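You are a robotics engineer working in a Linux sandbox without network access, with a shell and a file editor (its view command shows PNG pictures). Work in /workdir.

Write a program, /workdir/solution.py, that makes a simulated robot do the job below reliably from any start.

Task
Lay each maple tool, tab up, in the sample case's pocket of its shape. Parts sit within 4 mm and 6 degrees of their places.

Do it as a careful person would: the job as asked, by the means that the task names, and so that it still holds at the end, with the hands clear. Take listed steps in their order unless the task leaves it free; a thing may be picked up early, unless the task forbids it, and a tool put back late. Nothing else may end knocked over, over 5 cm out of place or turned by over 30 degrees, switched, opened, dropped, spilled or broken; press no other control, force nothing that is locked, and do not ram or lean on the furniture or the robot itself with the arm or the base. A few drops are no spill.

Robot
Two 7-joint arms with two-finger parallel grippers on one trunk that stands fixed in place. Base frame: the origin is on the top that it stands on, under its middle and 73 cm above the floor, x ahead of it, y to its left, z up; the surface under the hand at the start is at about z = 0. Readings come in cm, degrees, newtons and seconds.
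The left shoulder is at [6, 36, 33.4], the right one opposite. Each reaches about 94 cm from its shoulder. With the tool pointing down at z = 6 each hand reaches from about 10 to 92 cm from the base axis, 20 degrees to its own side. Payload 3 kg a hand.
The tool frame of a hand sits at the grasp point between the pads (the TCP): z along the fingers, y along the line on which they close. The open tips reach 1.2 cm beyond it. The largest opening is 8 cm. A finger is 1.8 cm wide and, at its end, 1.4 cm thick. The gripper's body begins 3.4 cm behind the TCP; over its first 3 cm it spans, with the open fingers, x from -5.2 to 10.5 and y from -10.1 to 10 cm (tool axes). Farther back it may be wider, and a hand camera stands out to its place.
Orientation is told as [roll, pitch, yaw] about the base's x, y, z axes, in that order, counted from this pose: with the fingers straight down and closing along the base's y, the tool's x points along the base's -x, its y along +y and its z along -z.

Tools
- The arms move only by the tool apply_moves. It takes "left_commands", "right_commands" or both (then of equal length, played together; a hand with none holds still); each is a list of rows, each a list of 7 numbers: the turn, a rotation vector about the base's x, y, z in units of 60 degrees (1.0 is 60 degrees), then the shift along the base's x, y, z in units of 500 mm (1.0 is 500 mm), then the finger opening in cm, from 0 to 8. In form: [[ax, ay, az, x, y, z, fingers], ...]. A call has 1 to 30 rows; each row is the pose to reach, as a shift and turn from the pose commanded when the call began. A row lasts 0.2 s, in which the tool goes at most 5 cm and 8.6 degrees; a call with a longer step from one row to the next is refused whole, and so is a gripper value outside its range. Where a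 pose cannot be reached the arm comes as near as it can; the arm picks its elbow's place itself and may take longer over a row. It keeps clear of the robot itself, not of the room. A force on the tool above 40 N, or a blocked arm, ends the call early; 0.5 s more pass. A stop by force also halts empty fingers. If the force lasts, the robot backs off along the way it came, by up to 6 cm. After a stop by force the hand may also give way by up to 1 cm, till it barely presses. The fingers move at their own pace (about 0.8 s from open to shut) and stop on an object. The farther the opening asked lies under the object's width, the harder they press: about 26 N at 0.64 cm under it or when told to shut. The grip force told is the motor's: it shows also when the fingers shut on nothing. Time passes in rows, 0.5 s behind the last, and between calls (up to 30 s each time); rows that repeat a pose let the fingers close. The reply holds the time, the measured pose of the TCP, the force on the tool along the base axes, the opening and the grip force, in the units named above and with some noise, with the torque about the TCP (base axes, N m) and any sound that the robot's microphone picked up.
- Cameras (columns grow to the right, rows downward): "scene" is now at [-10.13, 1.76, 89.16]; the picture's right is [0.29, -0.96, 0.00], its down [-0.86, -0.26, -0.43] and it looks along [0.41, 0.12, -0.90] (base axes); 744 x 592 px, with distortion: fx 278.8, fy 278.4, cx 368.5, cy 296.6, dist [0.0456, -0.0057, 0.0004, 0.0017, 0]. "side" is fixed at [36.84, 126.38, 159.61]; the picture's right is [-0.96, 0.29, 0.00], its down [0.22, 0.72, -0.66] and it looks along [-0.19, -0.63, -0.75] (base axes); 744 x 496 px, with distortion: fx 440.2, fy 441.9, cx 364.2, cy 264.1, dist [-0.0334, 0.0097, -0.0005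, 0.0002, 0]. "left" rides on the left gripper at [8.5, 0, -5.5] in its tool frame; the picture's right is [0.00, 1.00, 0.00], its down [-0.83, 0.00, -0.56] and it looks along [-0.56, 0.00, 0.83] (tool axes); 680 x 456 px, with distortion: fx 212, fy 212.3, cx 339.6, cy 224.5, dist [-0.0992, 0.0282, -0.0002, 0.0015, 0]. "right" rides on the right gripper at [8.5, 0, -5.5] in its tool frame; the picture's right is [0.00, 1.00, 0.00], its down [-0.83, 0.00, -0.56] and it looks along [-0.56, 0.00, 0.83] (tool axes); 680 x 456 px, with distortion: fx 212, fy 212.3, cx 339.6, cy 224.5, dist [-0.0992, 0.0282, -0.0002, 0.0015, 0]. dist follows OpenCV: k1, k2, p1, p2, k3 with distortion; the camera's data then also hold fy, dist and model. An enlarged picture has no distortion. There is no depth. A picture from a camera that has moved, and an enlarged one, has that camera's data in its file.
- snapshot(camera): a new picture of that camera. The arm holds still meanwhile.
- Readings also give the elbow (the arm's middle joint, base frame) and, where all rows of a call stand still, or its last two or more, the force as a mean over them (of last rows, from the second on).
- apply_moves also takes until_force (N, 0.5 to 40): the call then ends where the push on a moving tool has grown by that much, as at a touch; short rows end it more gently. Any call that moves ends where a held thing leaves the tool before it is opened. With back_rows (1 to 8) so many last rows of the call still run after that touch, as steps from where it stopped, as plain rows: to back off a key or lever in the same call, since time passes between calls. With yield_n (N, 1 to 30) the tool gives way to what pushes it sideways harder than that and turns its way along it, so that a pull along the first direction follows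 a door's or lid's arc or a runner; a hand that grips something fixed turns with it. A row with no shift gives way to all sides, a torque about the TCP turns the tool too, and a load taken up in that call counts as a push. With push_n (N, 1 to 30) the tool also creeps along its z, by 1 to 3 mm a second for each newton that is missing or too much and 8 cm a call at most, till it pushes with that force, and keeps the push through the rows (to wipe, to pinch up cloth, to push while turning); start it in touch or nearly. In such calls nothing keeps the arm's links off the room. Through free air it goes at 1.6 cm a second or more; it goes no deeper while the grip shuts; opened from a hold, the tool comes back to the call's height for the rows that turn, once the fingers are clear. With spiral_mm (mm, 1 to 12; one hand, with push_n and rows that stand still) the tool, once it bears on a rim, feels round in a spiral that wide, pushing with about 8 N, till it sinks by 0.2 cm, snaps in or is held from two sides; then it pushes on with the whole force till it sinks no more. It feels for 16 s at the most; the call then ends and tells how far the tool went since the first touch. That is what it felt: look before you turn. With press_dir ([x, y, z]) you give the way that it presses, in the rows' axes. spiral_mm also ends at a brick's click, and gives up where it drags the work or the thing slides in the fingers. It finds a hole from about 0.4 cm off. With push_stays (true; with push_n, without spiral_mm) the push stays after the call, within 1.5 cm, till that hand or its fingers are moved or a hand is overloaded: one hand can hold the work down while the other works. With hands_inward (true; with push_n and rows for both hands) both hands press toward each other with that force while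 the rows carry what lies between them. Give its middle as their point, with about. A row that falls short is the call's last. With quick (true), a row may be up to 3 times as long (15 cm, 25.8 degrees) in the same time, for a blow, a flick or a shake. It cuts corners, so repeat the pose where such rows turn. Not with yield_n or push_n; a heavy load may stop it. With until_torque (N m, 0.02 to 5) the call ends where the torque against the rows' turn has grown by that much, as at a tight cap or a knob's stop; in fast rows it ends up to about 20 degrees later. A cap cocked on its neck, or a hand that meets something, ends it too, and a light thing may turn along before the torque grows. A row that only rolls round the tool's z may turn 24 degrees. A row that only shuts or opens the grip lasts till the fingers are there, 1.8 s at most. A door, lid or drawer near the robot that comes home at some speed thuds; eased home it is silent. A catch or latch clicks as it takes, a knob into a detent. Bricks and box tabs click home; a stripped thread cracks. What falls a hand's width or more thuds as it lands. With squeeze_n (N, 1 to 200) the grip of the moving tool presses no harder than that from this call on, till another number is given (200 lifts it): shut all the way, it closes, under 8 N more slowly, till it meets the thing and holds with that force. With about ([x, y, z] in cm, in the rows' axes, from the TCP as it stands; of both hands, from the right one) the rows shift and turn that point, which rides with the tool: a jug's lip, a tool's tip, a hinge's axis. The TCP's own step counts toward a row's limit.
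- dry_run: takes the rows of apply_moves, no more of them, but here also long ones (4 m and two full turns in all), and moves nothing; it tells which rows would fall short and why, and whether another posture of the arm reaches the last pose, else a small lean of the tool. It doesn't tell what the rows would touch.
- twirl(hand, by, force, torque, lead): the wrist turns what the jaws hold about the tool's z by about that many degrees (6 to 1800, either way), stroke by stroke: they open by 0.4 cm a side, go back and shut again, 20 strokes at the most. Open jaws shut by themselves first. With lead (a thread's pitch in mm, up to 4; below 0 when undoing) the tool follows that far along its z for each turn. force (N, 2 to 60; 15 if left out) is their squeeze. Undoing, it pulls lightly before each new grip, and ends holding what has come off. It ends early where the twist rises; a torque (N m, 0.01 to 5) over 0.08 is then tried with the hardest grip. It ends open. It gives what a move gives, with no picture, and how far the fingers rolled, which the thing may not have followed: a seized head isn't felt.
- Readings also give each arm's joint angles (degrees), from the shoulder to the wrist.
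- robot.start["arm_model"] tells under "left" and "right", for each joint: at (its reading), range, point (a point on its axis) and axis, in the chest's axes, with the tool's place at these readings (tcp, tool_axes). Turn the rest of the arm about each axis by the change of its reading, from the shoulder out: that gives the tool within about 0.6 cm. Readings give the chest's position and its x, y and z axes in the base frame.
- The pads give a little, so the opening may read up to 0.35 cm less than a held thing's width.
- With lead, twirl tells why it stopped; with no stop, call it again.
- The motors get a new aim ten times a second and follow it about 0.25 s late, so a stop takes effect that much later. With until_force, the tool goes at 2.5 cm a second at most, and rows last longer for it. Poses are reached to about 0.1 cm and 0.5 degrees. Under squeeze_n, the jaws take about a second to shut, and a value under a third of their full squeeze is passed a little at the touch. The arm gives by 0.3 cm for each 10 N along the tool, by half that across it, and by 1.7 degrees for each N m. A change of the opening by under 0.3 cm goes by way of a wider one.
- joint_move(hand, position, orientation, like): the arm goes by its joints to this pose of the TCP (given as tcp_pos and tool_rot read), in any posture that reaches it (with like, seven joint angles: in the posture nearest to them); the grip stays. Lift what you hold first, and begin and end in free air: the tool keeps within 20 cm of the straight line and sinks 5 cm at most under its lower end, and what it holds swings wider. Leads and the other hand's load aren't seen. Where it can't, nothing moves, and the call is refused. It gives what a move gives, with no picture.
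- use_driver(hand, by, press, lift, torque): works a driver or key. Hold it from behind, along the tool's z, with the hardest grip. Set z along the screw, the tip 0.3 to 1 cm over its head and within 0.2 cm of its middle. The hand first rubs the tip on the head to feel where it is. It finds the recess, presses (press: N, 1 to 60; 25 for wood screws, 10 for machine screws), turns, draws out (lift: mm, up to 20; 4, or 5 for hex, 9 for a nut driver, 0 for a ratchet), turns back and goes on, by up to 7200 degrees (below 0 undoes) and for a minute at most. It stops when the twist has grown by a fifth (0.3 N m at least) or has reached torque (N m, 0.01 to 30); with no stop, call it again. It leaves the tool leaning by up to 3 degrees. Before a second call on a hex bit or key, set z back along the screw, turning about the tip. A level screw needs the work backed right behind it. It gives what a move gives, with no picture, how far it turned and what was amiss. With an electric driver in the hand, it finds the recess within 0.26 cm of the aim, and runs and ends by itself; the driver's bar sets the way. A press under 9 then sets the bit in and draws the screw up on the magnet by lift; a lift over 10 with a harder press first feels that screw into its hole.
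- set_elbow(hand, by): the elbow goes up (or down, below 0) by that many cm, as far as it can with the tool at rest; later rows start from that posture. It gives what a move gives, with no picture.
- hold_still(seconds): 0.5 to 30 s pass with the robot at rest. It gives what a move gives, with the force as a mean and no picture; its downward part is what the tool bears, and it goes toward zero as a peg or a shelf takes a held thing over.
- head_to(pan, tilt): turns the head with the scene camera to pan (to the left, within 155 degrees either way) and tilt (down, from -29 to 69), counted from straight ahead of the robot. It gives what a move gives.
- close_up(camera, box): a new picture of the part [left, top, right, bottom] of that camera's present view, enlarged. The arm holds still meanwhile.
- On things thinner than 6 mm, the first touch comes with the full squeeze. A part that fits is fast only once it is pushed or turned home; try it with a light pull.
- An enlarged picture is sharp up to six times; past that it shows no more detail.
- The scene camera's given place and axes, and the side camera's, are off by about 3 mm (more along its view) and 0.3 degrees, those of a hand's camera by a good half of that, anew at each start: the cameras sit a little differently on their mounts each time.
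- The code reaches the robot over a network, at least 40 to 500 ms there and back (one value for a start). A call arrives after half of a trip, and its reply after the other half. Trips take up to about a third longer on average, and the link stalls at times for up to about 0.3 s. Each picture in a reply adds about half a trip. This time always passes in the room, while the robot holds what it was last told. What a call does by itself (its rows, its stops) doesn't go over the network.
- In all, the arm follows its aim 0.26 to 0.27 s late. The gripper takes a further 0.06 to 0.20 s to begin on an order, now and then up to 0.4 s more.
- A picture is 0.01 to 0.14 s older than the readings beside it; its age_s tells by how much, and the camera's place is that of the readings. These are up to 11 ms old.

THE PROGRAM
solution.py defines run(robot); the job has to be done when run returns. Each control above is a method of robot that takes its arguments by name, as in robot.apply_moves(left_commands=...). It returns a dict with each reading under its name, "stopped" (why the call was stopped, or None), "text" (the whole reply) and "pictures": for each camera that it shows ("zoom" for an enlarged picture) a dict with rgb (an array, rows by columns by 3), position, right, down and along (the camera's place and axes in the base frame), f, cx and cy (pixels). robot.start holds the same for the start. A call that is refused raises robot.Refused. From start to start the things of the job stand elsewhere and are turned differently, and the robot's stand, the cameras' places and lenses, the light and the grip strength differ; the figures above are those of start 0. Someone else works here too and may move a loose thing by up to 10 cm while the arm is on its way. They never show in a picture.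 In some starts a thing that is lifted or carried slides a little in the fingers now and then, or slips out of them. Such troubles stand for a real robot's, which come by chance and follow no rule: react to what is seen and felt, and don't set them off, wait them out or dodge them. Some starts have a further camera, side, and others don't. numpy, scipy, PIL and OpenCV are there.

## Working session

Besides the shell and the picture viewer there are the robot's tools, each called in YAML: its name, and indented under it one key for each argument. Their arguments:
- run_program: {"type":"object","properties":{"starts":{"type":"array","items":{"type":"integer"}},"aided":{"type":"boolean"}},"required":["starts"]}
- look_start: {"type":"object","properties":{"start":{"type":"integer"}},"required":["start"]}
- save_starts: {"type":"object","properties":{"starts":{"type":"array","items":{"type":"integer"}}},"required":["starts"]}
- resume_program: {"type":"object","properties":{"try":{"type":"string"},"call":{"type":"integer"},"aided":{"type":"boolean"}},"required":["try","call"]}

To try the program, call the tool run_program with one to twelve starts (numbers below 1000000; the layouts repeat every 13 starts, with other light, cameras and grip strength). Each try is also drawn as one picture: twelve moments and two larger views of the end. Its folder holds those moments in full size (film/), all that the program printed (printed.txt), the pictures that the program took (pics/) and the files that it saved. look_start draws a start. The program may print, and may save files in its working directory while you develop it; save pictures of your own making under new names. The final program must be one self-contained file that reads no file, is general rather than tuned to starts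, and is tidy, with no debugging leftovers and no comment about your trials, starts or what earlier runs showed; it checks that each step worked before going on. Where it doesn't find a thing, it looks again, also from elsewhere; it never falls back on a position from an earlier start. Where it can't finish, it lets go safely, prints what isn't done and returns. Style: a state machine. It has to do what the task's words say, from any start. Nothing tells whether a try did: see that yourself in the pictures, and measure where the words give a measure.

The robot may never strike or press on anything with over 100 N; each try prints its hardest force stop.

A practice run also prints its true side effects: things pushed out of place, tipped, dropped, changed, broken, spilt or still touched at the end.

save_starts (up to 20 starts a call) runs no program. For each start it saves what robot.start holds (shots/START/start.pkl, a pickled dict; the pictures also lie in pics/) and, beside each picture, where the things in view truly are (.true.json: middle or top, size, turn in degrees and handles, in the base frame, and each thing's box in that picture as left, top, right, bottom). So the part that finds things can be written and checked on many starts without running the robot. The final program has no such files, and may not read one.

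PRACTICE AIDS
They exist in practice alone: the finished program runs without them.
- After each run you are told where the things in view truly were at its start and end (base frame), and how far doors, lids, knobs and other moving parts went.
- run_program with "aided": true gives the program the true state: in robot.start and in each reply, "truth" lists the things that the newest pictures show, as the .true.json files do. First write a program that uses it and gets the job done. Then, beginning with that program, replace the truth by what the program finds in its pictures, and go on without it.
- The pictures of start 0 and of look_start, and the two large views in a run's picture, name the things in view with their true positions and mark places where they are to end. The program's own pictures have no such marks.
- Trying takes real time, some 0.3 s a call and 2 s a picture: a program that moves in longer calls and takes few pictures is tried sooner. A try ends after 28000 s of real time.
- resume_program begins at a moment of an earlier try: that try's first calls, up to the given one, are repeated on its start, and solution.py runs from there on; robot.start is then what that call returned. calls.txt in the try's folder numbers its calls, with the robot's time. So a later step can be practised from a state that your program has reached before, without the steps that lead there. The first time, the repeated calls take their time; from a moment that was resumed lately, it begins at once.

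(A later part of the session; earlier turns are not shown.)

```bash
cd /workdir; cat src/20_arm.py src/30_vision.py
```

```text
# ---------------------------------------------------------------- the arms

JOINT_LOW = np.array([-164.0, -99, -164, 6, -164, -33, -209])
JOINT_HIGH = np.array([164.0, 99, 164, 174, 164, 179, 119])
JOINT_SIGN = np.array([1.0, 1, 1, -1, 1, -1, 1])
JOINT_ZERO = np.array([0.0, 0, 0, 0, 0, 180, 45])
POSTURE_SEEDS = [(0, -20), (0, 30), (-30, 30), (30, 30), (-40, -20), (40, -20), (-75, 30), (75, 30)]
LINKS = [turn(x=twist) @ shift(length, 0, rise) for length, rise, twist in
         [(0, 33.3, 0), (0, 0, -90), (0, 31.6, 90), (8.25, 0, 90), (-8.25, 38.4, -90), (0, 0, 90), (8.8, 0, 90)]]
FLANGE_TO_TCP = shift(z=20.7) @ turn(z=135)
CAMERA_MOUNT = shift(8.5, 0, -5.5) @ turn(y=-34.2) @ turn(z=90)

# Spheres that cover the robot: x, y, z and radius in the frame of each link, of the hand and of the base.
LINK_SPHERES = [
    [(0, 0, 3, 7.3), (0, 0, 10, 6.3), (-7, 0, 5, 8), (-4, 5, 1, 4.6), (-4, -5, 1, 4.6), (-11, 3, 2, 4.8),
     (-11, -3, 2, 4.8)],
    [(0, -7.5, 0, 6), (0, -3, 0, 6), (0, -3, -6, 6), (0, 0, -12, 6), (0, 0, -17, 6)],
    [(0, 0, 3, 6), (0, 0, 7.5, 6), (0, -6, 3, 6), (0, -12, 0, 6), (0, -17, 0, 6)],
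    [(0, 0, -10, 6), (2, 1, -5, 5.5), (8, 6, 0, 5.5), (8, 2, 0, 5.5)],
    [(-8, 9.5, 0, 6), (-6, 5, 1, 5.8), (0, 0, 2, 5.5), (0, 0, 6, 5.5)],
    [(0, 0, -23, 6), (0, 4, -18, 5), (0, 7.5, -14, 3.6), (0, 8.5, -10, 3.5), (0, 9, -6, 3.7), (0, 7.5, 0, 5.5),
     (0, 5, 0, 5.5)],
    [(0, 0, 0, 5), (5, 0, 0, 5), (8.5, -1, 0, 5), (8.5, 3.5, 0, 5.2)],
    [(0, 0, 7, 4.9)]]
HAND_SPHERES = (
    [(0, y, z, 2.15) for y in np.linspace(-8.1, 8.1, 9) for z in (-5.4, -8.8)]
    + [(0, y, -7.1, 2.1) for y in (-8.1, 8.1)]
    + [(0, y, -7.0, r) for y, r in ((-5, 2.7), (-2, 3.2), (2, 3.2), (5, 2.7))]
    + [(0, y, -12.3, 2.5) for y in (-8, -5, 5, 8)]
    + [(-3.9, y, z, 1.6) for y in (-0.7, 0.7) for z in (-5.4, -7.0)])
CAMERA_SPHERES = [(4, 0, -8.5, 1.2), (6.2, 0, -7.6, 1.2), (9.1, 0, -6.4, 2.3)]
FINGER_SPHERES = [(-0.3, 0.7, 0.55, 0.72), (0.3, 0.7, 0.55, 0.72), (0, 0.9, -0.3, 0.9), (0, 1.4, -1.4, 1.0),
                  (0, 1.7, -2.6, 1.15)]
MAST_SPHERES = np.array(
    [(0, 0, 3, 5.2), (4.5, 0, 8.5, 3.6), (-6, 0, 10, 4), (-15, 0, 90, 9)]
    + [(-1 - 0.2 * rise, 0, 10 + rise, 3.0) for rise in range(0, 74, 4)])


def hand_spheres(opening, margin=0.5, camera=True):
    """Spheres that cover the hand, in its tool frame, with a margin round all but the fingers."""
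    fingers = [(x, side * (opening / 2 + y), z, r) for x, y, z, r in FINGER_SPHERES for side in (-1, 1)]
    return np.vstack([np.array(HAND_SPHERES + (CAMERA_SPHERES if camera else [])) + [0, 0, 0, margin], fingers])


def placed_spheres(pose, spheres):
    return np.c_[place(pose, spheres[:, :3]), spheres[:, 3]]


class Arm:
    """Kinematics of one arm; joint angles come as rows of seven. The left arm mirrors the right one."""

    def __init__(self, hand):
        self.hand = hand
        self.mirror = -1.0 if hand == "left" else 1.0
        self.base = np.diag([1, self.mirror, 1, 1]) @ shift(6, -36, 0.1)
        self.sphere_link = np.array([link for link, group in enumerate(LINK_SPHERES) for _ in group])
        self.link_spheres = np.array([sphere for group in LINK_SPHERES for sphere in group], float)

    def frames(self, joints):
        """Frames of the base, the seven links and the tool, for each row of joint angles."""
        angles = np.radians(np.atleast_2d(joints) * JOINT_SIGN + JOINT_ZERO)
        spins = np.tile(np.eye(4), angles.shape + (1, 1))
        spins[..., 0, 0] = spins[..., 1, 1] = np.cos(angles)
        spins[..., 1, 0] = np.sin(angles)
        spins[..., 0, 1] = -np.sin(angles)
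        frames = np.empty((len(angles), 9, 4, 4))
        frames[:, 0] = self.base
        for i, link in enumerate(LINKS):
            frames[:, i + 1] = frames[:, i] @ link @ spins[:, i]
        frames[:, 8] = frames[:, 7] @ FLANGE_TO_TCP
        frames[:, 8, :3, 1] *= self.mirror
        return frames

    def tcp(self, joints):
        return self.frames(joints)[0, 8]

    def spheres(self, joints, carried):
        """Centres and radii of the links' spheres, followed by the spheres carried in the tool frame."""
        frames = self.frames(joints)
        own = frames[:, self.sphere_link]
        links = (own[..., :3, :3] @ self.link_spheres[:, :3, None])[..., 0] + own[..., :3, 3]
        tool = frames[:, 8]
        hand = carried[:, :3] @ tool[:, :3, :3].transpose(0, 2, 1) + tool[:, None, :3, 3]
        return np.concatenate([links, hand], 1), np.r_[self.link_spheres[:, 3], carried[:, 3]]

    def cover(self, joints, carried):
        """The spheres that cover the arm in one posture."""
        centres, radii = self.spheres(joints, carried)
        return np.c_[centres[0], radii]

    def solve(self, joints, goals, rounds, spare=0.0):
        """Least-motion inverse kinematics, as the robot does it. Gives the joints and which goals were met."""
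        joints = np.array(joints, float)
        goals = np.broadcast_to(goals, (len(joints), 4, 4))
        free, met = np.ones_like(joints), np.zeros(len(joints), bool)
        for _ in range(rounds):
            rows = np.flatnonzero(~met)
            if not len(rows):
                break
            frames = self.frames(joints[rows])
            tool = frames[:, 8]
            error = np.c_[(goals[rows, :3, 3] - tool[:, :3, 3]) / 30,
                          rotation_vectors(goals[rows, :3, :3] @ tool[:, :3, :3].transpose(0, 2, 1))]
            met[rows] = np.linalg.norm(error, axis=1) < 1e-3
            axes = frames[:, 1:8, :3, 2] * (JOINT_SIGN * self.mirror)[:, None]
            levers = np.cross(axes, tool[:, None, :3, 3] - frames[:, 1:8, :3, 3]) / 30
            columns = np.concatenate([levers, axes], 2) * free[rows, :, None]
            normal = columns.transpose(0, 2, 1) @ columns + 1e-3 * np.eye(6)
            step = np.degrees(columns @ np.linalg.solve(normal, error[..., None]))[..., 0]
            wanted = joints[rows] + step * np.minimum(1, 20 / (np.abs(step).max(1, keepdims=True) + 1e-9))
            joints[rows] = np.clip(wanted, JOINT_LOW + spare, JOINT_HIGH - spare)
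            free[rows] = wanted == joints[rows]
        return joints, met

    def postures(self, goals):
        """Different sets of joint angles that put the tool at the goals, and the index of each one's goal."""
        seeds, owners = [], []
        for index, local in enumerate(inverse(self.base) @ goals):
            bearing = np.degrees(np.arctan2(local[1, 3], local[0, 3]))
            roll = (bearing - heading(local) + 180 + 225) % 360 - 225
            for (swing, bend), wrap in itertools.product(POSTURE_SEEDS, (0, -360, 360)):
                if -260 < roll + wrap < 170:
                    seeds.append([bearing - swing, bend, swing, 130, 0, 60, roll + wrap])
                    owners.append(index)
        seeds, owners = np.clip(np.reshape(seeds, (-1, 7)), JOINT_LOW + 8, JOINT_HIGH - 8), np.array(owners, int)
        joints, met = self.solve(seeds, goals[owners], 30, spare=4.0)
        return joints[met], owners[met]

    def follow(self, joints, poses):
        """Joint angles along a tool path for each first posture, and which of these paths can be followed."""
        trail, good = [np.atleast_2d(joints)], True
        for pose in poses:
            reached, met = self.solve(trail[-1], pose, 6)
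            inside = np.minimum(reached - JOINT_LOW, JOINT_HIGH - reached).min(1) > 1.5
            good = good & met & inside & (np.abs(reached - trail[-1]).max(1) < 15)
            trail.append(reached)
        return np.stack(trail, 1), good


ARMS = {hand: Arm(hand) for hand in HANDS}
PARKED = np.array([-80.0, -15, 0, 125, 0, 70, 0])


def other(hand):
    return HANDS[1 - HANDS.index(hand)]


def gaps(centres, radii, others):
    """Distances between the surfaces of two sets of spheres."""
    squares = (centres ** 2).sum(-1)[..., None] - 2 * centres @ others[:, :3].T + (others[:, :3] ** 2).sum(-1)
    return np.sqrt(np.maximum(squares, 0)) - radii[..., None] - others[:, 3]


class Space:
    """The free space of one arm among boxes and the rest of the robot."""

    LINK_MARGIN = 1.0
    BODY_MARGIN = 1.0
    HORIZON = 5.0

    def __init__(self, hand, boxes, other_joints=PARKED):
        self.arm, self.boxes = ARMS[hand], boxes
        self.body = np.vstack([ARMS[other(hand)].cover(other_joints, hand_spheres(8)), MAST_SPHERES,
                               placed_spheres(self.arm.base, np.array(LINK_SPHERES[0], float))])

    def room_clearance(self, centres, radii):
        """For each row of spheres, the least distance to the table and the boxes."""
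        nearest = np.minimum(centres[..., 2] - radii, self.HORIZON)
        low, high = (centres - radii[:, None]).min(1), (centres + radii[:, None]).max(1)
        for box in self.boxes:
            middle, reach = box.pose[:3, 3], box.extent + self.HORIZON
            rows = ((low < middle + reach) & (high > middle - reach)).all(1)
            if rows.any():
                near = rows[:, None] & (centres[..., 2] - radii < middle[2] + reach[2])
                nearest[near] = np.minimum(nearest[near], box.distance(centres[near]) - radii[near.nonzero()[1]])
        return nearest.min(1)

    def hand_clearance(self, poses, carried):
        """Clearance of the hand alone at these poses."""
        poses = np.asarray(poses)
        centres = carried[:, :3] @ poses[:, :3, :3].transpose(0, 2, 1) + poses[:, None, :3, 3]
        body = gaps(centres, carried[:, 3], self.body).min((1, 2)) - self.BODY_MARGIN
        return np.minimum(self.room_clearance(centres, carried[:, 3]), body)

    def clearance(self, joints, carried):
        """Clearance of the whole arm for each row of joint angles."""
        centres, radii = self.arm.spheres(joints, carried)
        link = np.r_[self.arm.sphere_link, np.full(len(carried), 8)]
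        moving, outer, inner = link >= 2, link >= 6, (link == 1) | (link == 2)
        room = self.room_clearance(centres[:, moving], (radii + self.LINK_MARGIN * (link < 7))[moving])
        body = gaps(centres[:, link >= 4], radii[link >= 4], self.body).min((1, 2))
        a, b = centres[:, outer], centres[:, inner]
        squares = (a ** 2).sum(-1)[:, :, None] - 2 * a @ b.transpose(0, 2, 1) + (b ** 2).sum(-1)[:, None]
        own = (np.sqrt(np.maximum(squares, 0)) - radii[outer][:, None] - radii[inner]).min((1, 2))
        return np.minimum(room, np.minimum(body, own) - self.BODY_MARGIN)

    def route(self, start, goal, carried, rng, margin=2.5, effort=400):
        """Postures joined by free straight lines in joint space, or None."""
        ends = np.array([start, goal])
        end_margins = np.minimum(self.clearance(ends, carried) - 0.3, margin)

        def free_share(a, b):
            line = np.linspace(a, b, int(np.abs(b - a).max() / 2.5) + 2)
            away = np.abs(line[:, None] - ends).max(-1)
            needed = np.minimum((end_margins + 0.06 * np.maximum(away - 4, 0)).min(1), margin)
            blocked = self.clearance(line, carried) < needed
            return (blocked.argmax() - 1) / (len(line) - 1) if blocked.any() else 1.0

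        def grow(tree, aim):
            nodes, parents = tree
            index = int(np.linalg.norm((np.array(nodes) - aim) * ROUTE_WEIGHTS, axis=1).argmin())
            share = free_share(nodes[index], aim)
            if share > 0:
                nodes.append(nodes[index] + (aim - nodes[index]) * (1 if share == 1 else 0.8 * share))
                parents.append(index)
            return share

        def branch(tree):
            index, nodes = len(tree[0]) - 1, []
            while index is not None:
                nodes.append(tree[0][index])
                index = tree[1][index]
            return nodes

        if free_share(*ends) == 1:
            return list(ends)
        trees = [([end], [None]) for end in ends]
        for attempt in range(effort):
            this, that = trees[attempt % 2], trees[1 - attempt % 2]
            middle = ends[0] + (ends[1] - ends[0]) * rng.random() if attempt % 4 < 2 else ends[attempt % 2]
            aim = middle + rng.normal(size=7) * min(12 + attempt / 4, 45)
            if grow(this, np.clip(aim, JOINT_LOW + 4, JOINT_HIGH - 4)) > 0 and grow(that, this[0][-1]) == 1:
                return shortened(branch(trees[0])[::-1] + branch(trees[1])[1:], free_share, rng)
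        return None


ROUTE_WEIGHTS = np.array([1.0, 1.2, 0.8, 1.0, 0.5, 0.6, 0.3])


def shortened(path, free_share, rng):
    """The path with its detours cut and needless corners left out."""
    for _ in range(24):
        if len(path) > 2:
            i, j = sorted(rng.choice(len(path) - 1, 2, replace=False))
            a, b = (path[k] + (path[k + 1] - path[k]) * rng.random() for k in (i, j))
            if free_share(a, b) == 1:
                path = path[:i + 1] + [a, b] + path[j + 1:]
    kept, i = [path[0]], 0
    while i < len(path) - 1:
        i = next(j for j in range(len(path) - 1, i, -1) if j == i + 1 or free_share(path[i], path[j]) == 1)
        kept.append(path[i])
    return kept


# ---------------------------------------------------------------- vision

class Camera:
    """A picture's geometry. `pose` has the axes right, down and along."""

    def __init__(self, picture, pose=None):
        if pose is None:
            pose = shift(*picture["position"])
            axes = np.transpose([picture["right"], picture["down"], picture["along"]])
            pose[:3, :3] = Rotation.from_matrix(axes).as_matrix()
        self.pose = pose
        self.size = np.array(picture["rgb"].shape[1::-1])
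        self.focal = np.array([picture["f"], picture.get("fy", picture["f"])], float)
        self.centre = np.array([picture["cx"], picture["cy"]], float)
        self.distortion = np.array(picture.get("dist", np.zeros(5)), float)

    @property
    def eye(self):
        return self.pose[:3, 3]

    def project(self, points):
        local = (points - self.eye) @ self.pose[:3, :3]
        x, y = np.moveaxis(local[..., :2] / np.maximum(local[..., 2:], 0.01), -1, 0)
        k1, k2, p1, p2, k3 = self.distortion
        square = np.minimum(x * x + y * y, 5.0)
        gain = 1 + square * (k1 + square * (k2 + square * k3))
        bent = [x * gain + 2 * p1 * x * y + p2 * (square + 2 * x * x),
                y * gain + p1 * (square + 2 * y * y) + 2 * p2 * x * y]
        return np.clip(np.stack(bent, -1) * self.focal + self.centre, -3e4, 3e4)

    def on_level(self, pixels, height):
        """Where the rays through these pixels meet a level plane."""
        flat = ((np.asarray(pixels, float) - self.centre) / self.focal).reshape(-1, 1, 2)
        flat = cv2.undistortPoints(flat, np.eye(3), self.distortion)[:, 0]
        rays = np.c_[flat, np.ones(len(flat))] @ self.pose[:3, :3].T
        return self.eye + rays * (height - self.eye[2]) / np.minimum(rays[:, 2:], -1e-3)

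    def frames(self, points, border=3):
        pixels = self.project(points)
        return ((pixels >= border) & (pixels < self.size - border)).all(-1)

    def scale(self, points):
        """Pixels to the cm at these points."""
        return self.focal[0] / np.linalg.norm(points - self.eye, axis=-1)


def hidden(eye, points, boxes, spheres):
    """Which points the boxes and spheres hide from the eye."""
    lengths = np.linalg.norm(points - eye, axis=1)
    offsets = spheres[:, :3] - eye
    along = np.clip(((points - eye) / lengths[:, None]) @ offsets.T, 0, lengths[:, None])
    misses = (offsets ** 2).sum(1) - 2 * along * (((points - eye) / lengths[:, None]) @ offsets.T) + along ** 2
    result = (misses < spheres[:, 3] ** 2).any(1)
    for box in boxes:
        result |= box.hides(eye, points)
    return result


class View(Camera):
    """A picture, with what stood in the way when it was taken. The camera sat at `mount` on its `carrier`."""

    def __init__(self, picture, carrier, mount, boxes=(), spheres=np.zeros((0, 4))):
        super().__init__(picture, carrier @ mount)
        self.carrier, self.mount, self.boxes, self.spheres = carrier, mount, boxes, spheres
        self.rgb = cv2.GaussianBlur(np.asarray(picture["rgb"], np.float32), (0, 0), 0.7)
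        self.light = np.log(self.rgb.mean(2) + 10)
        red, blue = self.rgb[..., 0], self.rgb[..., 2] * self.grey_ratio()
        self.wood = np.clip(((red - blue) / (red + blue + 25) - 0.03) / 0.08, 0, 1)

    def grey_ratio(self):
        """Red over blue of the grey table and foam, which gives the colour cast."""
        pixels = np.mgrid[4:self.size[0]:12, 4:self.size[1]:12].reshape(2, -1).T
        colours = self.rgb[pixels[:, 1], pixels[:, 0]] + 1
        ratios = colours[:, 0] / colours[:, 2]
        ground = self.on_level(pixels, 0)
        grey = (colours.min(1) > 30) & (colours.max(1) < 235) & (ratios < 1.3)
        table = grey & (np.abs(ground[:, :2] - [32, 0]) < [42, 65]).all(1)
        chosen = table if table.sum() > 50 else grey
        return float(np.median(ratios[chosen])) if chosen.any() else 1.0

    def sees(self, points):
        return self.frames(points) & ~hidden(self.eye, points, self.boxes, self.spheres)

    def sample(self, image, points):
        pixels = self.project(points)
        return map_coordinates(image, [pixels[..., 1], pixels[..., 0]], order=1, mode="nearest")


def find_edges(image, pixels, normals, reach):
    """Along each normal, the offset of the strongest nearby fall in the image, and its height."""
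    count = int(np.clip(2 * reach, 5, 24))
    spacing = max(reach / count, 0.5)
    steps = np.arange(-count - 3, count + 4) * spacing
    lines = pixels[:, None] + normals[:, None] * steps[:, None]
    profile = map_coordinates(image, [lines[..., 1], lines[..., 0]], order=1, mode="nearest")
    fall = (profile[:, :-4] + profile[:, 1:-3] - profile[:, 3:-1] - profile[:, 4:]) / 2
    steps = steps[2:-2]
    best = (fall * (1 - 0.4 * (steps / steps[-1]) ** 2))[:, 1:-1].argmax(1) + 1
    before, at, after = (fall[np.arange(len(best)), best + k] for k in (-1, 0, 1))
    return steps[best] + spacing * np.clip((before - after) / (2 * (before - 2 * at + after) - 1e-6), -1, 1), at


def robust_step(jacobian, offsets, spread, prior, drift):
    """Least-squares step that discounts outliers; `prior` is each unknown's spread, `drift` its value so far."""
    step = np.zeros(len(prior))
    for _ in range(5):
        weights = 1 / (spread ** 2 + (offsets - jacobian @ step) ** 2)
        normal = jacobian.T @ (jacobian * weights[:, None]) + np.diag(prior ** -2.0)
        step = np.linalg.solve(normal, jacobian.T @ (weights * offsets) - drift / prior ** 2)
    return step


def twist(values):
    return shift(*values[:3]) @ turn(*values[3:])


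def draw_shape(shape, to_pixels, size):
    """The shape's silhouette; `to_pixels` takes points of its frame to the pixels of a mask of this size."""
    mask = np.zeros(size[::-1], np.uint8)
    corners = np.round(to_pixels(shape.corners) * 16).astype(np.int32)
    for loops in shape.faces:
        cv2.fillPoly(mask, [corners[loop] for loop in loops], 1, cv2.LINE_8, 4)
    for wall in corners[shape.walls]:
        cv2.fillConvexPoly(mask, wall, 1, cv2.LINE_8, 4)
    return mask


def silhouette(view, shape, pose):
    """Points of the shape on its silhouette, their outward normals in the picture, and which are in sight."""
    points = place(pose, shape.edge_points)
    pixels = view.project(points)
    along = unit(view.project(points + 0.05 * shape.edge_directions @ pose[:3, :3].T) - pixels)
    normals = along[:, ::-1] * [1, -1]
    low = pixels.min(0)
    zoom = min(25 / view.scale(pose[:3, 3]), 500 / (np.ptp(pixels, axis=0).max() + 1))
    size = (np.ptp(pixels, axis=0) * zoom).astype(int) + 16
    mask = draw_shape(shape, lambda p: np.clip((view.project(place(pose, p)) - low) * zoom + 8, -999, 999), size)

    def covered(offset):
        column, row = np.round((pixels - low) * zoom + 8 + normals * offset).astype(int).T
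        return mask[row, column] > 0

    ahead, behind = covered(1.8) | covered(5), covered(-1.8) | covered(-5)
    rim = ahead != behind
    normals = np.where(ahead[:, None], -normals, normals)
    return shape.edge_points[rim], normals[rim], view.sees(points[rim] + 0.15 * UP)


@dataclass
class Match:
    """A shape fitted to pictures: `seen` is the share of its silhouette in sight, `agreement` the share of that
    which lies on an edge of wood."""
    shape: object
    pose: np.ndarray
    agreement: float
    seen: float
    length: float

    @property
    def score(self):
        return self.length * (2 * self.agreement - 1)

    def good(self, seen=0.45):
        return self.agreement > 0.75 and self.seen > seen


LYING = np.array([3, 3, 1e-3, 1e-3, 1e-3, 20])
FREE = np.array([3, 3, 1.0, 8, 8, 20])


def fit_shape(views, shape, pose, spread=LYING, axes=np.eye(4), reaches=(0.7, 0.4, 0.25, 0.15)):
    """Move the pose until the shape's silhouette lies on the edges of wood in the views.

    `spread` tells how far the pose may be off along and about the given axes, set at the shape's tab."""
    pivot = axes.copy()
    pivot[:3, 3] = place(pose, shape.tab)
    start, values = inverse(pivot) @ pose, np.zeros(6)
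    for reach in reaches:
        jacobians, offsets, count, hits, total = [], [], 0, 0, 0
        for view in views:
            points, normals, seen = silhouette(view, shape, pose)
            points, normals, total = points[seen], normals[seen], total + len(seen)
            scale = view.scale(pivot[:3, 3])
            pixels = view.project(place(pose, points))
            offset, strength = find_edges(view.wood, pixels, normals, reach * scale)
            found = strength > 0.3
            count += len(found)
            hits += np.sum(found & (np.abs(offset) < 0.6 + 0.08 * scale))
            moved = [view.project(place(pivot @ twist(values + 0.01 * e) @ start, points)) for e in np.eye(6)]
            jacobians.append(((moved - pixels) * normals).sum(-1).T[found] / 0.01 / scale)
            offsets.append(offset[found] / scale)
        values += robust_step(np.vstack(jacobians), np.concatenate(offsets), reach / 3, spread / 4, values)
        pose = pivot @ twist(values) @ start
    return Match(shape, pose, hits / max(count, 1), count / max(total, 1), count * EDGE_SPACING / len(views))


POCKET_POINTS = np.vstack([shape.pocket_points for shape in SHAPES])
POCKET_DIRECTIONS = np.vstack([shape.pocket_directions for shape in SHAPES])
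CASE_SPREAD = np.array([2, 2, 0.05, 1e-3, 1e-3, 5])
MOUNT_SPREAD = np.array([0.3, 0.3, 0.4, 0.3, 0.3, 0.3])


def fit_case(views, case, spread=CASE_SPREAD, mount_spread=np.full(6, 1e-3), reaches=(0.7, 0.45, 0.3, 0.2)):
    """Move the case, and the one camera of the views on its mount, until the pockets' rims lie on dark edges.

    Gives the case's pose, the camera's mount and the share of the rims in sight that agree."""
    values, mount = np.zeros(12), views[0].mount

    def project(view, guess, points):
        shifted = view.pose @ inverse(view.carrier @ mount @ twist(guess[6:]))
        return view.project(place(shifted @ case @ twist(guess[:6]), points))

    for reach in reaches:
        jacobians, offsets, count, hits = [], [], 0, 0
        for view in views:
            rim = place(case @ twist(values[:6]), POCKET_POINTS)
            seen = view.sees(rim + 0.1 * UP)
            points, pixels = POCKET_POINTS[seen], project(view, values, POCKET_POINTS[seen])
            along = unit(project(view, values, points + 0.05 * POCKET_DIRECTIONS[seen]) - pixels)
            inward = along[:, ::-1] * [1, -1]
            scale = np.median(view.scale(rim[seen])) if seen.any() else 1.0
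            offset, strength = find_edges(view.light, pixels, inward, reach * scale)
            found = strength > 0.08
            count += len(found)
            hits += np.sum(found & (np.abs(offset) < 0.7 + 0.06 * scale))
            moved = [project(view, values + 0.01 * e, points) for e in np.eye(12)]
            jacobians.append(((moved - pixels) * inward).sum(-1).T[found] / 0.01 / scale)
            offsets.append(offset[found] / scale)
        prior = np.r_[spread, mount_spread] / 4
        values += robust_step(np.vstack(jacobians), np.concatenate(offsets), reach / 3, prior, values)
    return case @ twist(values[:6]), mount @ twist(values[6:]), hits / max(count, 100)
```

```bash
cd /workdir; cat src/40_robot.py src/45_look.py src/50_plan.py
```

```text
# ---------------------------------------------------------------- driving the robot

class Setback(Exception):
    """A step did not work."""


def rows_between(start, poses, stride):
    """The poses, with more of them in between so that no row is longer than the stride allows."""
    rows = []
    for a, b in zip([start] + list(poses), poses):
        distance, angle = apart(a, b)
        rows += between(a, b, int(max(distance / stride, angle / (2.4 * stride))) + 1)
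    return rows


class Robot:
    """The robot's controls in terms of poses, and its latest readings."""

    def __init__(self, link):
        self.link, self.reading = link, dict(link.start)
        self.jaws = {hand: 8.0 for hand in HANDS}
        self.mounts = {hand: inverse(self.tcp(hand)) @ Camera(link.start["pictures"][hand]).pose for hand in HANDS}
        self.mounts["scene"] = np.eye(4)
        self.rng = np.random.default_rng(0)

    def call(self, control, **arguments):
        try:
            reply = getattr(self.link, control)(**arguments)
        except self.link.Refused as refusal:
            raise Setback(f"{control} was refused: {refusal}") from refusal
        self.reading.update(reply)
        return reply

    def joints(self, hand):
        return np.array(self.reading[f"{hand}_joint angles"], float)

    def tcp(self, hand):
        pose = shift(*self.reading[f"{hand}_tcp_pos"])
        pose[:3, :3] = Rotation.from_euler("xyz", self.reading[f"{hand}_tool_rot"], degrees=True).as_matrix()
        return pose @ FINGERS_DOWN

    def width(self, hand):
        return self.reading[f"{hand}_gripper_width"]

    def force(self, hand):
        return np.array(self.reading[f"{hand}_force"], float)

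    def space(self, hand, boxes):
        return Space(hand, boxes, self.joints(other(hand)))

    def rows(self, hand, poses):
        steps = [difference(self.tcp(hand), pose) for pose in poses]
        return {f"{hand}_commands": [np.r_[spin / 60, step / 50, self.jaws[hand]].tolist() for step, spin in steps]}

    def glide(self, hand, poses, stride=3.0, **guards):
        """Move the hand through the poses. Gives the reason if it was stopped."""
        rows = rows_between(self.tcp(hand), poses, stride)
        for part in np.array_split(rows, len(rows) // 31 + 1):
            stopped = self.call("apply_moves", **self.rows(hand, part), **guards)["stopped"]
            if stopped:
                return stopped
        return None

    def settle(self, hand, pose):
        """Bring the hand exactly to a pose nearby."""
        for _ in range(3):
            distance, angle = apart(self.tcp(hand), pose)
            if distance < 0.04 and angle < 0.25:
                break
            if self.glide(hand, [pose], stride=1.5):
                raise Setback("the hand was stopped")

    def set_jaws(self, hand, opening):
        self.jaws[hand] = float(np.clip(opening, 0, 8))
        self.call("apply_moves", **self.rows(hand, [self.tcp(hand)] * 2))

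    def travel(self, hand, goal, boxes, carried):
        """Take the arm to a posture along a free route."""
        arm = ARMS[hand]
        for _ in range(4):
            route = self.space(hand, boxes).route(self.joints(hand), goal, carried, self.rng)
            if route is not None and self.follow_route(hand, route):
                return
        raise Setback(f"the {hand} arm found no way to {arm.tcp(goal)[:3, 3].round()}")

    def follow_route(self, hand, route):
        """Go through the postures. Tells whether the arm kept to them."""
        arm = ARMS[hand]
        for a, b in zip(route, route[1:]):
            for joints in np.linspace(a, b, int(np.abs((b - a) * ROUTE_WEIGHTS).max() / 50) + 2)[1:]:
                pose = arm.tcp(joints)
                angles = Rotation.from_matrix((pose @ FINGERS_DOWN)[:3, :3]).as_euler("xyz", degrees=True)
                try:
                    reply = self.call("joint_move", hand=hand, position=pose[:3, 3].tolist(),
                                      orientation=angles.tolist(), like=joints.tolist())
                except Setback:
                    return False
                if reply["stopped"]:
                    raise Setback(f"the {hand} arm was stopped: {reply['stopped']}")
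                frames = arm.frames([joints, self.joints(hand)])
                if np.linalg.norm(frames[0, :, :3, 3] - frames[1, :, :3, 3], axis=1).max() > 4:
                    return False
        return True

    def in_the_way(self, camera):
        """Spheres over those parts of the robot that can block this camera."""
        parts = [MAST_SPHERES[MAST_SPHERES[:, 2] < 80]]
        for hand in HANDS:
            spheres = hand_spheres(self.width(hand), margin=0.1, camera=hand != camera)
            parts += [ARMS[hand].cover(self.joints(hand), spheres[:0]), placed_spheres(self.tcp(hand), spheres)]
        return np.vstack(parts)

    def view(self, camera, picture, boxes):
        carrier = self.tcp(camera) if camera in HANDS else Camera(picture).pose
        return View(picture, carrier, self.mounts[camera], boxes, self.in_the_way(camera))

    def snapshot(self, camera, boxes):
        return self.view(camera, self.call("snapshot", camera=camera)["pictures"][camera], boxes)

    def close_up(self, camera, lens, points, boxes):
        """An enlarged picture round these points; `lens` is the camera as it stands."""
        pixels = lens.project(points)
        middle = (pixels.min(0) + pixels.max(0)) / 2
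        half = lens.size * np.clip((np.ptp(pixels, axis=0) / lens.size).max() / 2, 1 / 12, 1 / 2)
        middle = np.clip(middle, half, lens.size - half)
        reply = self.call("close_up", camera=camera, box=np.r_[middle - half, middle + half].astype(int).tolist())
        return self.view(camera, reply["pictures"]["zoom"], boxes)

    def lens(self, hand, tcp=None):
        """The hand's camera, with the hand as it stands or at this pose."""
        tcp = self.tcp(hand) if tcp is None else tcp
        return Camera(self.link.start["pictures"][hand], tcp @ self.mounts[hand])


# ---------------------------------------------------------------- choosing where to look from

def viewpoints(robot, hand, boxes, targets, distances, slants, count=150):
    """Free postures, drawn at random, in which the hand's camera looks at one of the target points."""
    space, spheres, rng = robot.space(hand, boxes), hand_spheres(robot.jaws[hand]), robot.rng
    cameras = np.array([shift(*targets[rng.integers(len(targets))]) @ turn(z=rng.uniform(0, 360))
                        @ turn(y=rng.uniform(*slants)) @ shift(z=rng.uniform(*distances))
                        @ turn(x=180) @ turn(z=rng.uniform(0, 360)) @ turn(x=-20) for _ in range(count)])
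    poses = cameras @ inverse(robot.mounts[hand])
    poses = poses[(space.hand_clearance(poses, spheres) > 2.5) & (poses[:, 2, 3] > 7)]
    joints, owners = space.arm.postures(poses)
    effort = np.linalg.norm((joints - robot.joints(hand)) * ROUTE_WEIGHTS, axis=1) / 60 + strain(joints)
    order = np.argsort(effort)
    order = order[space.clearance(joints[order], spheres) > 2] if len(order) else order
    order = order[np.sort(np.unique(owners[order], return_index=True)[1])]
    return joints[order], effort[order]


def in_sight_from(robot, hand, joints, points, boxes):
    """Which points the hand's camera would see in this posture."""
    lens = robot.lens(hand, ARMS[hand].tcp(joints))
    spheres = ARMS[hand].cover(joints, hand_spheres(robot.jaws[hand], camera=False))
    seen = lens.frames(points, border=30)
    seen[seen] = ~hidden(lens.eye, points[seen], boxes, spheres)
    return seen


# ---------------------------------------------------------------- planning grasps and carries

STANDOFF = 4.0
CARRY_HEIGHT = POCKET_FLOOR + TAB_TOP + 1.3
PICK_PLAY, RELEASE_PLAY = 1.8, 0.9


@dataclass(eq=False)
class Grasp:
    """The hand's pose in a tool's frame, and the width between the pads."""
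    pose: np.ndarray
    width: float
    cost: float


def grasps(shape, skews=(0,)):
    """Grasps across the tab or from end to end of it, with the hand leaning about its closing line.

    A skewed grasp comes at the tab from an angle, and the closing jaws turn the tool into line."""
    options = []
    for spin, lean, slack, skew in itertools.product(
            (0, 90, 180, 270), (0, 10, -10, 20, -20, 30, -30, 40, 50), (0, 0.7), skews):
        crosswise, angle = spin % 180 == 0, np.radians(lean)
        if crosswise or not skew:
            height = BODY_HEIGHT + 0.25 + slack + 1.25 * np.cos(angle) + 0.85 * abs(np.sin(angle))
            pose = (shift(*shape.tab[:2], height) @ turn(z=spin + skew) @ FINGERS_DOWN
                    @ shift(x=-(0.45 + slack) * np.sin(angle)) @ turn(y=lean))
            width = (shape.tab_size[int(crosswise)] + 1.8 * abs(np.sin(np.radians(skew)))) / np.cos(np.radians(skew))
            cost = abs(lean) / 12 + 2.5 * slack + abs(skew) / 8 + (0 if crosswise else 3)
            options.append(Grasp(pose, width, cost))
    return options


def raised(poses, height):
    return shift(z=height) @ poses


def hover_height(target):
    """How far over its place a tool is brought before it is lowered."""
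    return CARRY_HEIGHT - target[2, 3] if target[2, 3] > 1 else STANDOFF


def strain(joints):
    """How awkward postures are."""
    spare = np.minimum(joints - JOINT_LOW, JOINT_HIGH - joints)
    return np.maximum(20 - spare, 0).sum(-1) / 12 + np.abs(joints[..., 2]) / 60 + np.abs(joints[..., 4]) / 120


def can_lower(space, joints, poses, height, hand):
    """Which postures, with the hand at this height over the poses, can take it straight down there."""
    trails, good = space.arm.follow(joints, [raised(poses, height * share) for share in (0.6, 0.25, 0)])
    if good.any():
        good[good] = space.clearance(trails[good][:, [0, 1, 3]].reshape(-1, 7), hand).reshape(-1, 3).min(1) > 0
    return good


def reach_options(spaces, options, pose, height, play):
    """For each hand and grasp of a tool at this pose: postures over it from which the hand can go down."""
    found = {}
    for (hand, space), width in itertools.product(spaces.items(), {grasp.width for grasp in options}):
        spheres, alike = hand_spheres(width + play), [grasp for grasp in options if grasp.width == width]
        poses = pose @ np.array([grasp.pose for grasp in alike])
        free = np.minimum(space.hand_clearance(poses, spheres), space.hand_clearance(raised(poses, height), spheres))
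        free = np.flatnonzero(free > 0)
        joints, owners = space.arm.postures(raised(poses[free], height))
        good = can_lower(space, joints, poses[free[owners]], height, spheres)
        for index in np.argsort(strain(joints)):
            if good[index]:
                known = found.setdefault((hand, alike[free[owners[index]]]), [])
                if all(np.abs(joints[index] - posture).max() > 20 for posture in known):
                    known.append(joints[index])
    return found


def level_paths(start, end, rng, count=120, steps=36):
    """Hand paths, the cheapest first, along which the load turns about the vertical only, apart from any tilt
    that it has to lose. Each rises to the carrying height and passes one further point."""
    spin = Rotation.from_matrix(end[:3, :3] @ start[:3, :3].T)
    yaw = (np.degrees(2 * np.arctan2(*spin.as_quat()[2:])) + 180) % 360 - 180
    tilt = (Rotation.from_rotvec(-yaw * UP, degrees=True) * spin).as_rotvec()
    first, last = start[:3, 3], end[:3, 3]
    paths, costs = [], []
    for index in range(count):
        wide = 0.0 if index < 2 else rng.uniform(0.2, 1)
        level = max(first[2], last[2]) + wide * rng.choice([0, 0, 8, 30]) * rng.random()
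        sweep = yaw - 360 * np.sign(yaw) * (index % 2)
        lifted = np.r_[first[:2] + wide * rng.normal(size=2) * rng.choice([0, 10]), level]
        middle = np.r_[(first[:2] + last[:2]) / 2 + wide * rng.normal(size=2) * 16, level]
        keys = np.c_[[first, lifted, middle, np.r_[last[:2], level], last],
                     [0, 0, 0.5 + wide * rng.uniform(-0.5, 0.5), 1, 1]]
        legs = np.linalg.norm(np.diff(keys, axis=0) * [1, 1, 1, sweep / 3], axis=1) + 1e-6
        marks = np.linspace(0, legs.sum(), steps + 1)[1:]
        samples = np.transpose([np.interp(marks, np.r_[0, legs.cumsum()], column) for column in keys.T])
        turned = Rotation.from_rotvec(samples[:, 3:] * sweep * UP, degrees=True) * Rotation.from_rotvec(
            samples[:, 3:] * tilt)
        poses = np.tile(np.eye(4), (steps, 1, 1))
        poses[:, :3, :3], poses[:, :3, 3] = turned.as_matrix() @ start[:3, :3], samples[:, :3]
        paths.append(poses)
        costs.append(legs.sum() + 2 * level)
    return np.array(paths)[np.argsort(costs)]


def level_carry(space, joints, put, height, loaded, hand, rng):
    """A free, level path from this posture to a pose over `put` from which the hand can be lowered, or None."""
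    start, end = space.arm.tcp(joints), raised(put, height)
    paths = level_paths(start, end, rng)
    away = np.linalg.norm(paths[:, :, None, :3, 3] - [start[:3, 3], end[:3, 3]], axis=-1).min(-1)
    needed = np.clip(0.15 * (away - 2), 0, 0.8)
    for chunk in np.array_split(np.arange(len(paths)), [6, 50]):
        trails, good = space.arm.follow(np.tile(joints, (len(chunk), 1)), paths[chunk].swapaxes(0, 1))
        good[good] = can_lower(space, trails[good, -1], put, height, hand)
        for index, trail in zip(chunk[good], trails[good]):
            if all((space.clearance(trail[1:][part], loaded) > needed[index][part]).all()
                   for part in (np.s_[2::6], np.s_[:])):
                return paths[index]
    return None


def loaded_spheres(shape, grasp_pose, width):
    return np.vstack([hand_spheres(width), placed_spheres(inverse(grasp_pose), shape.spheres)])


@dataclass
class Transfer:
    """How a tool gets to a target: `posture` has the hand over the tool, ready to go down."""
    hand: str
    shape: Shape
    grasp: Grasp
    posture: np.ndarray
    target: np.ndarray
    cost: float


def transfers(shape, picks, puts, target):
    """The transfers that have a hand and a grasp in common at both ends."""
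    return [Transfer(hand, shape, grasp, posture, target, grasp.cost + strain(posture) + strain(puts[hand, grasp][0]))
            for (hand, grasp), postures in picks.items() if (hand, grasp) in puts for posture in postures[:2]]


def best_transfer(spaces, options, rng, patience=10):
    """The cheapest of the transfers that has a level carry, or None."""
    for option in sorted(options, key=lambda option: option.cost)[:patience]:
        grasp = option.grasp
        if level_carry(spaces[option.hand], option.posture, option.target @ grasp.pose, hover_height(option.target),
                       loaded_spheres(option.shape, grasp.pose, grasp.width),
                       hand_spheres(grasp.width + RELEASE_PLAY), rng) is not None:
            return option
    return None
```

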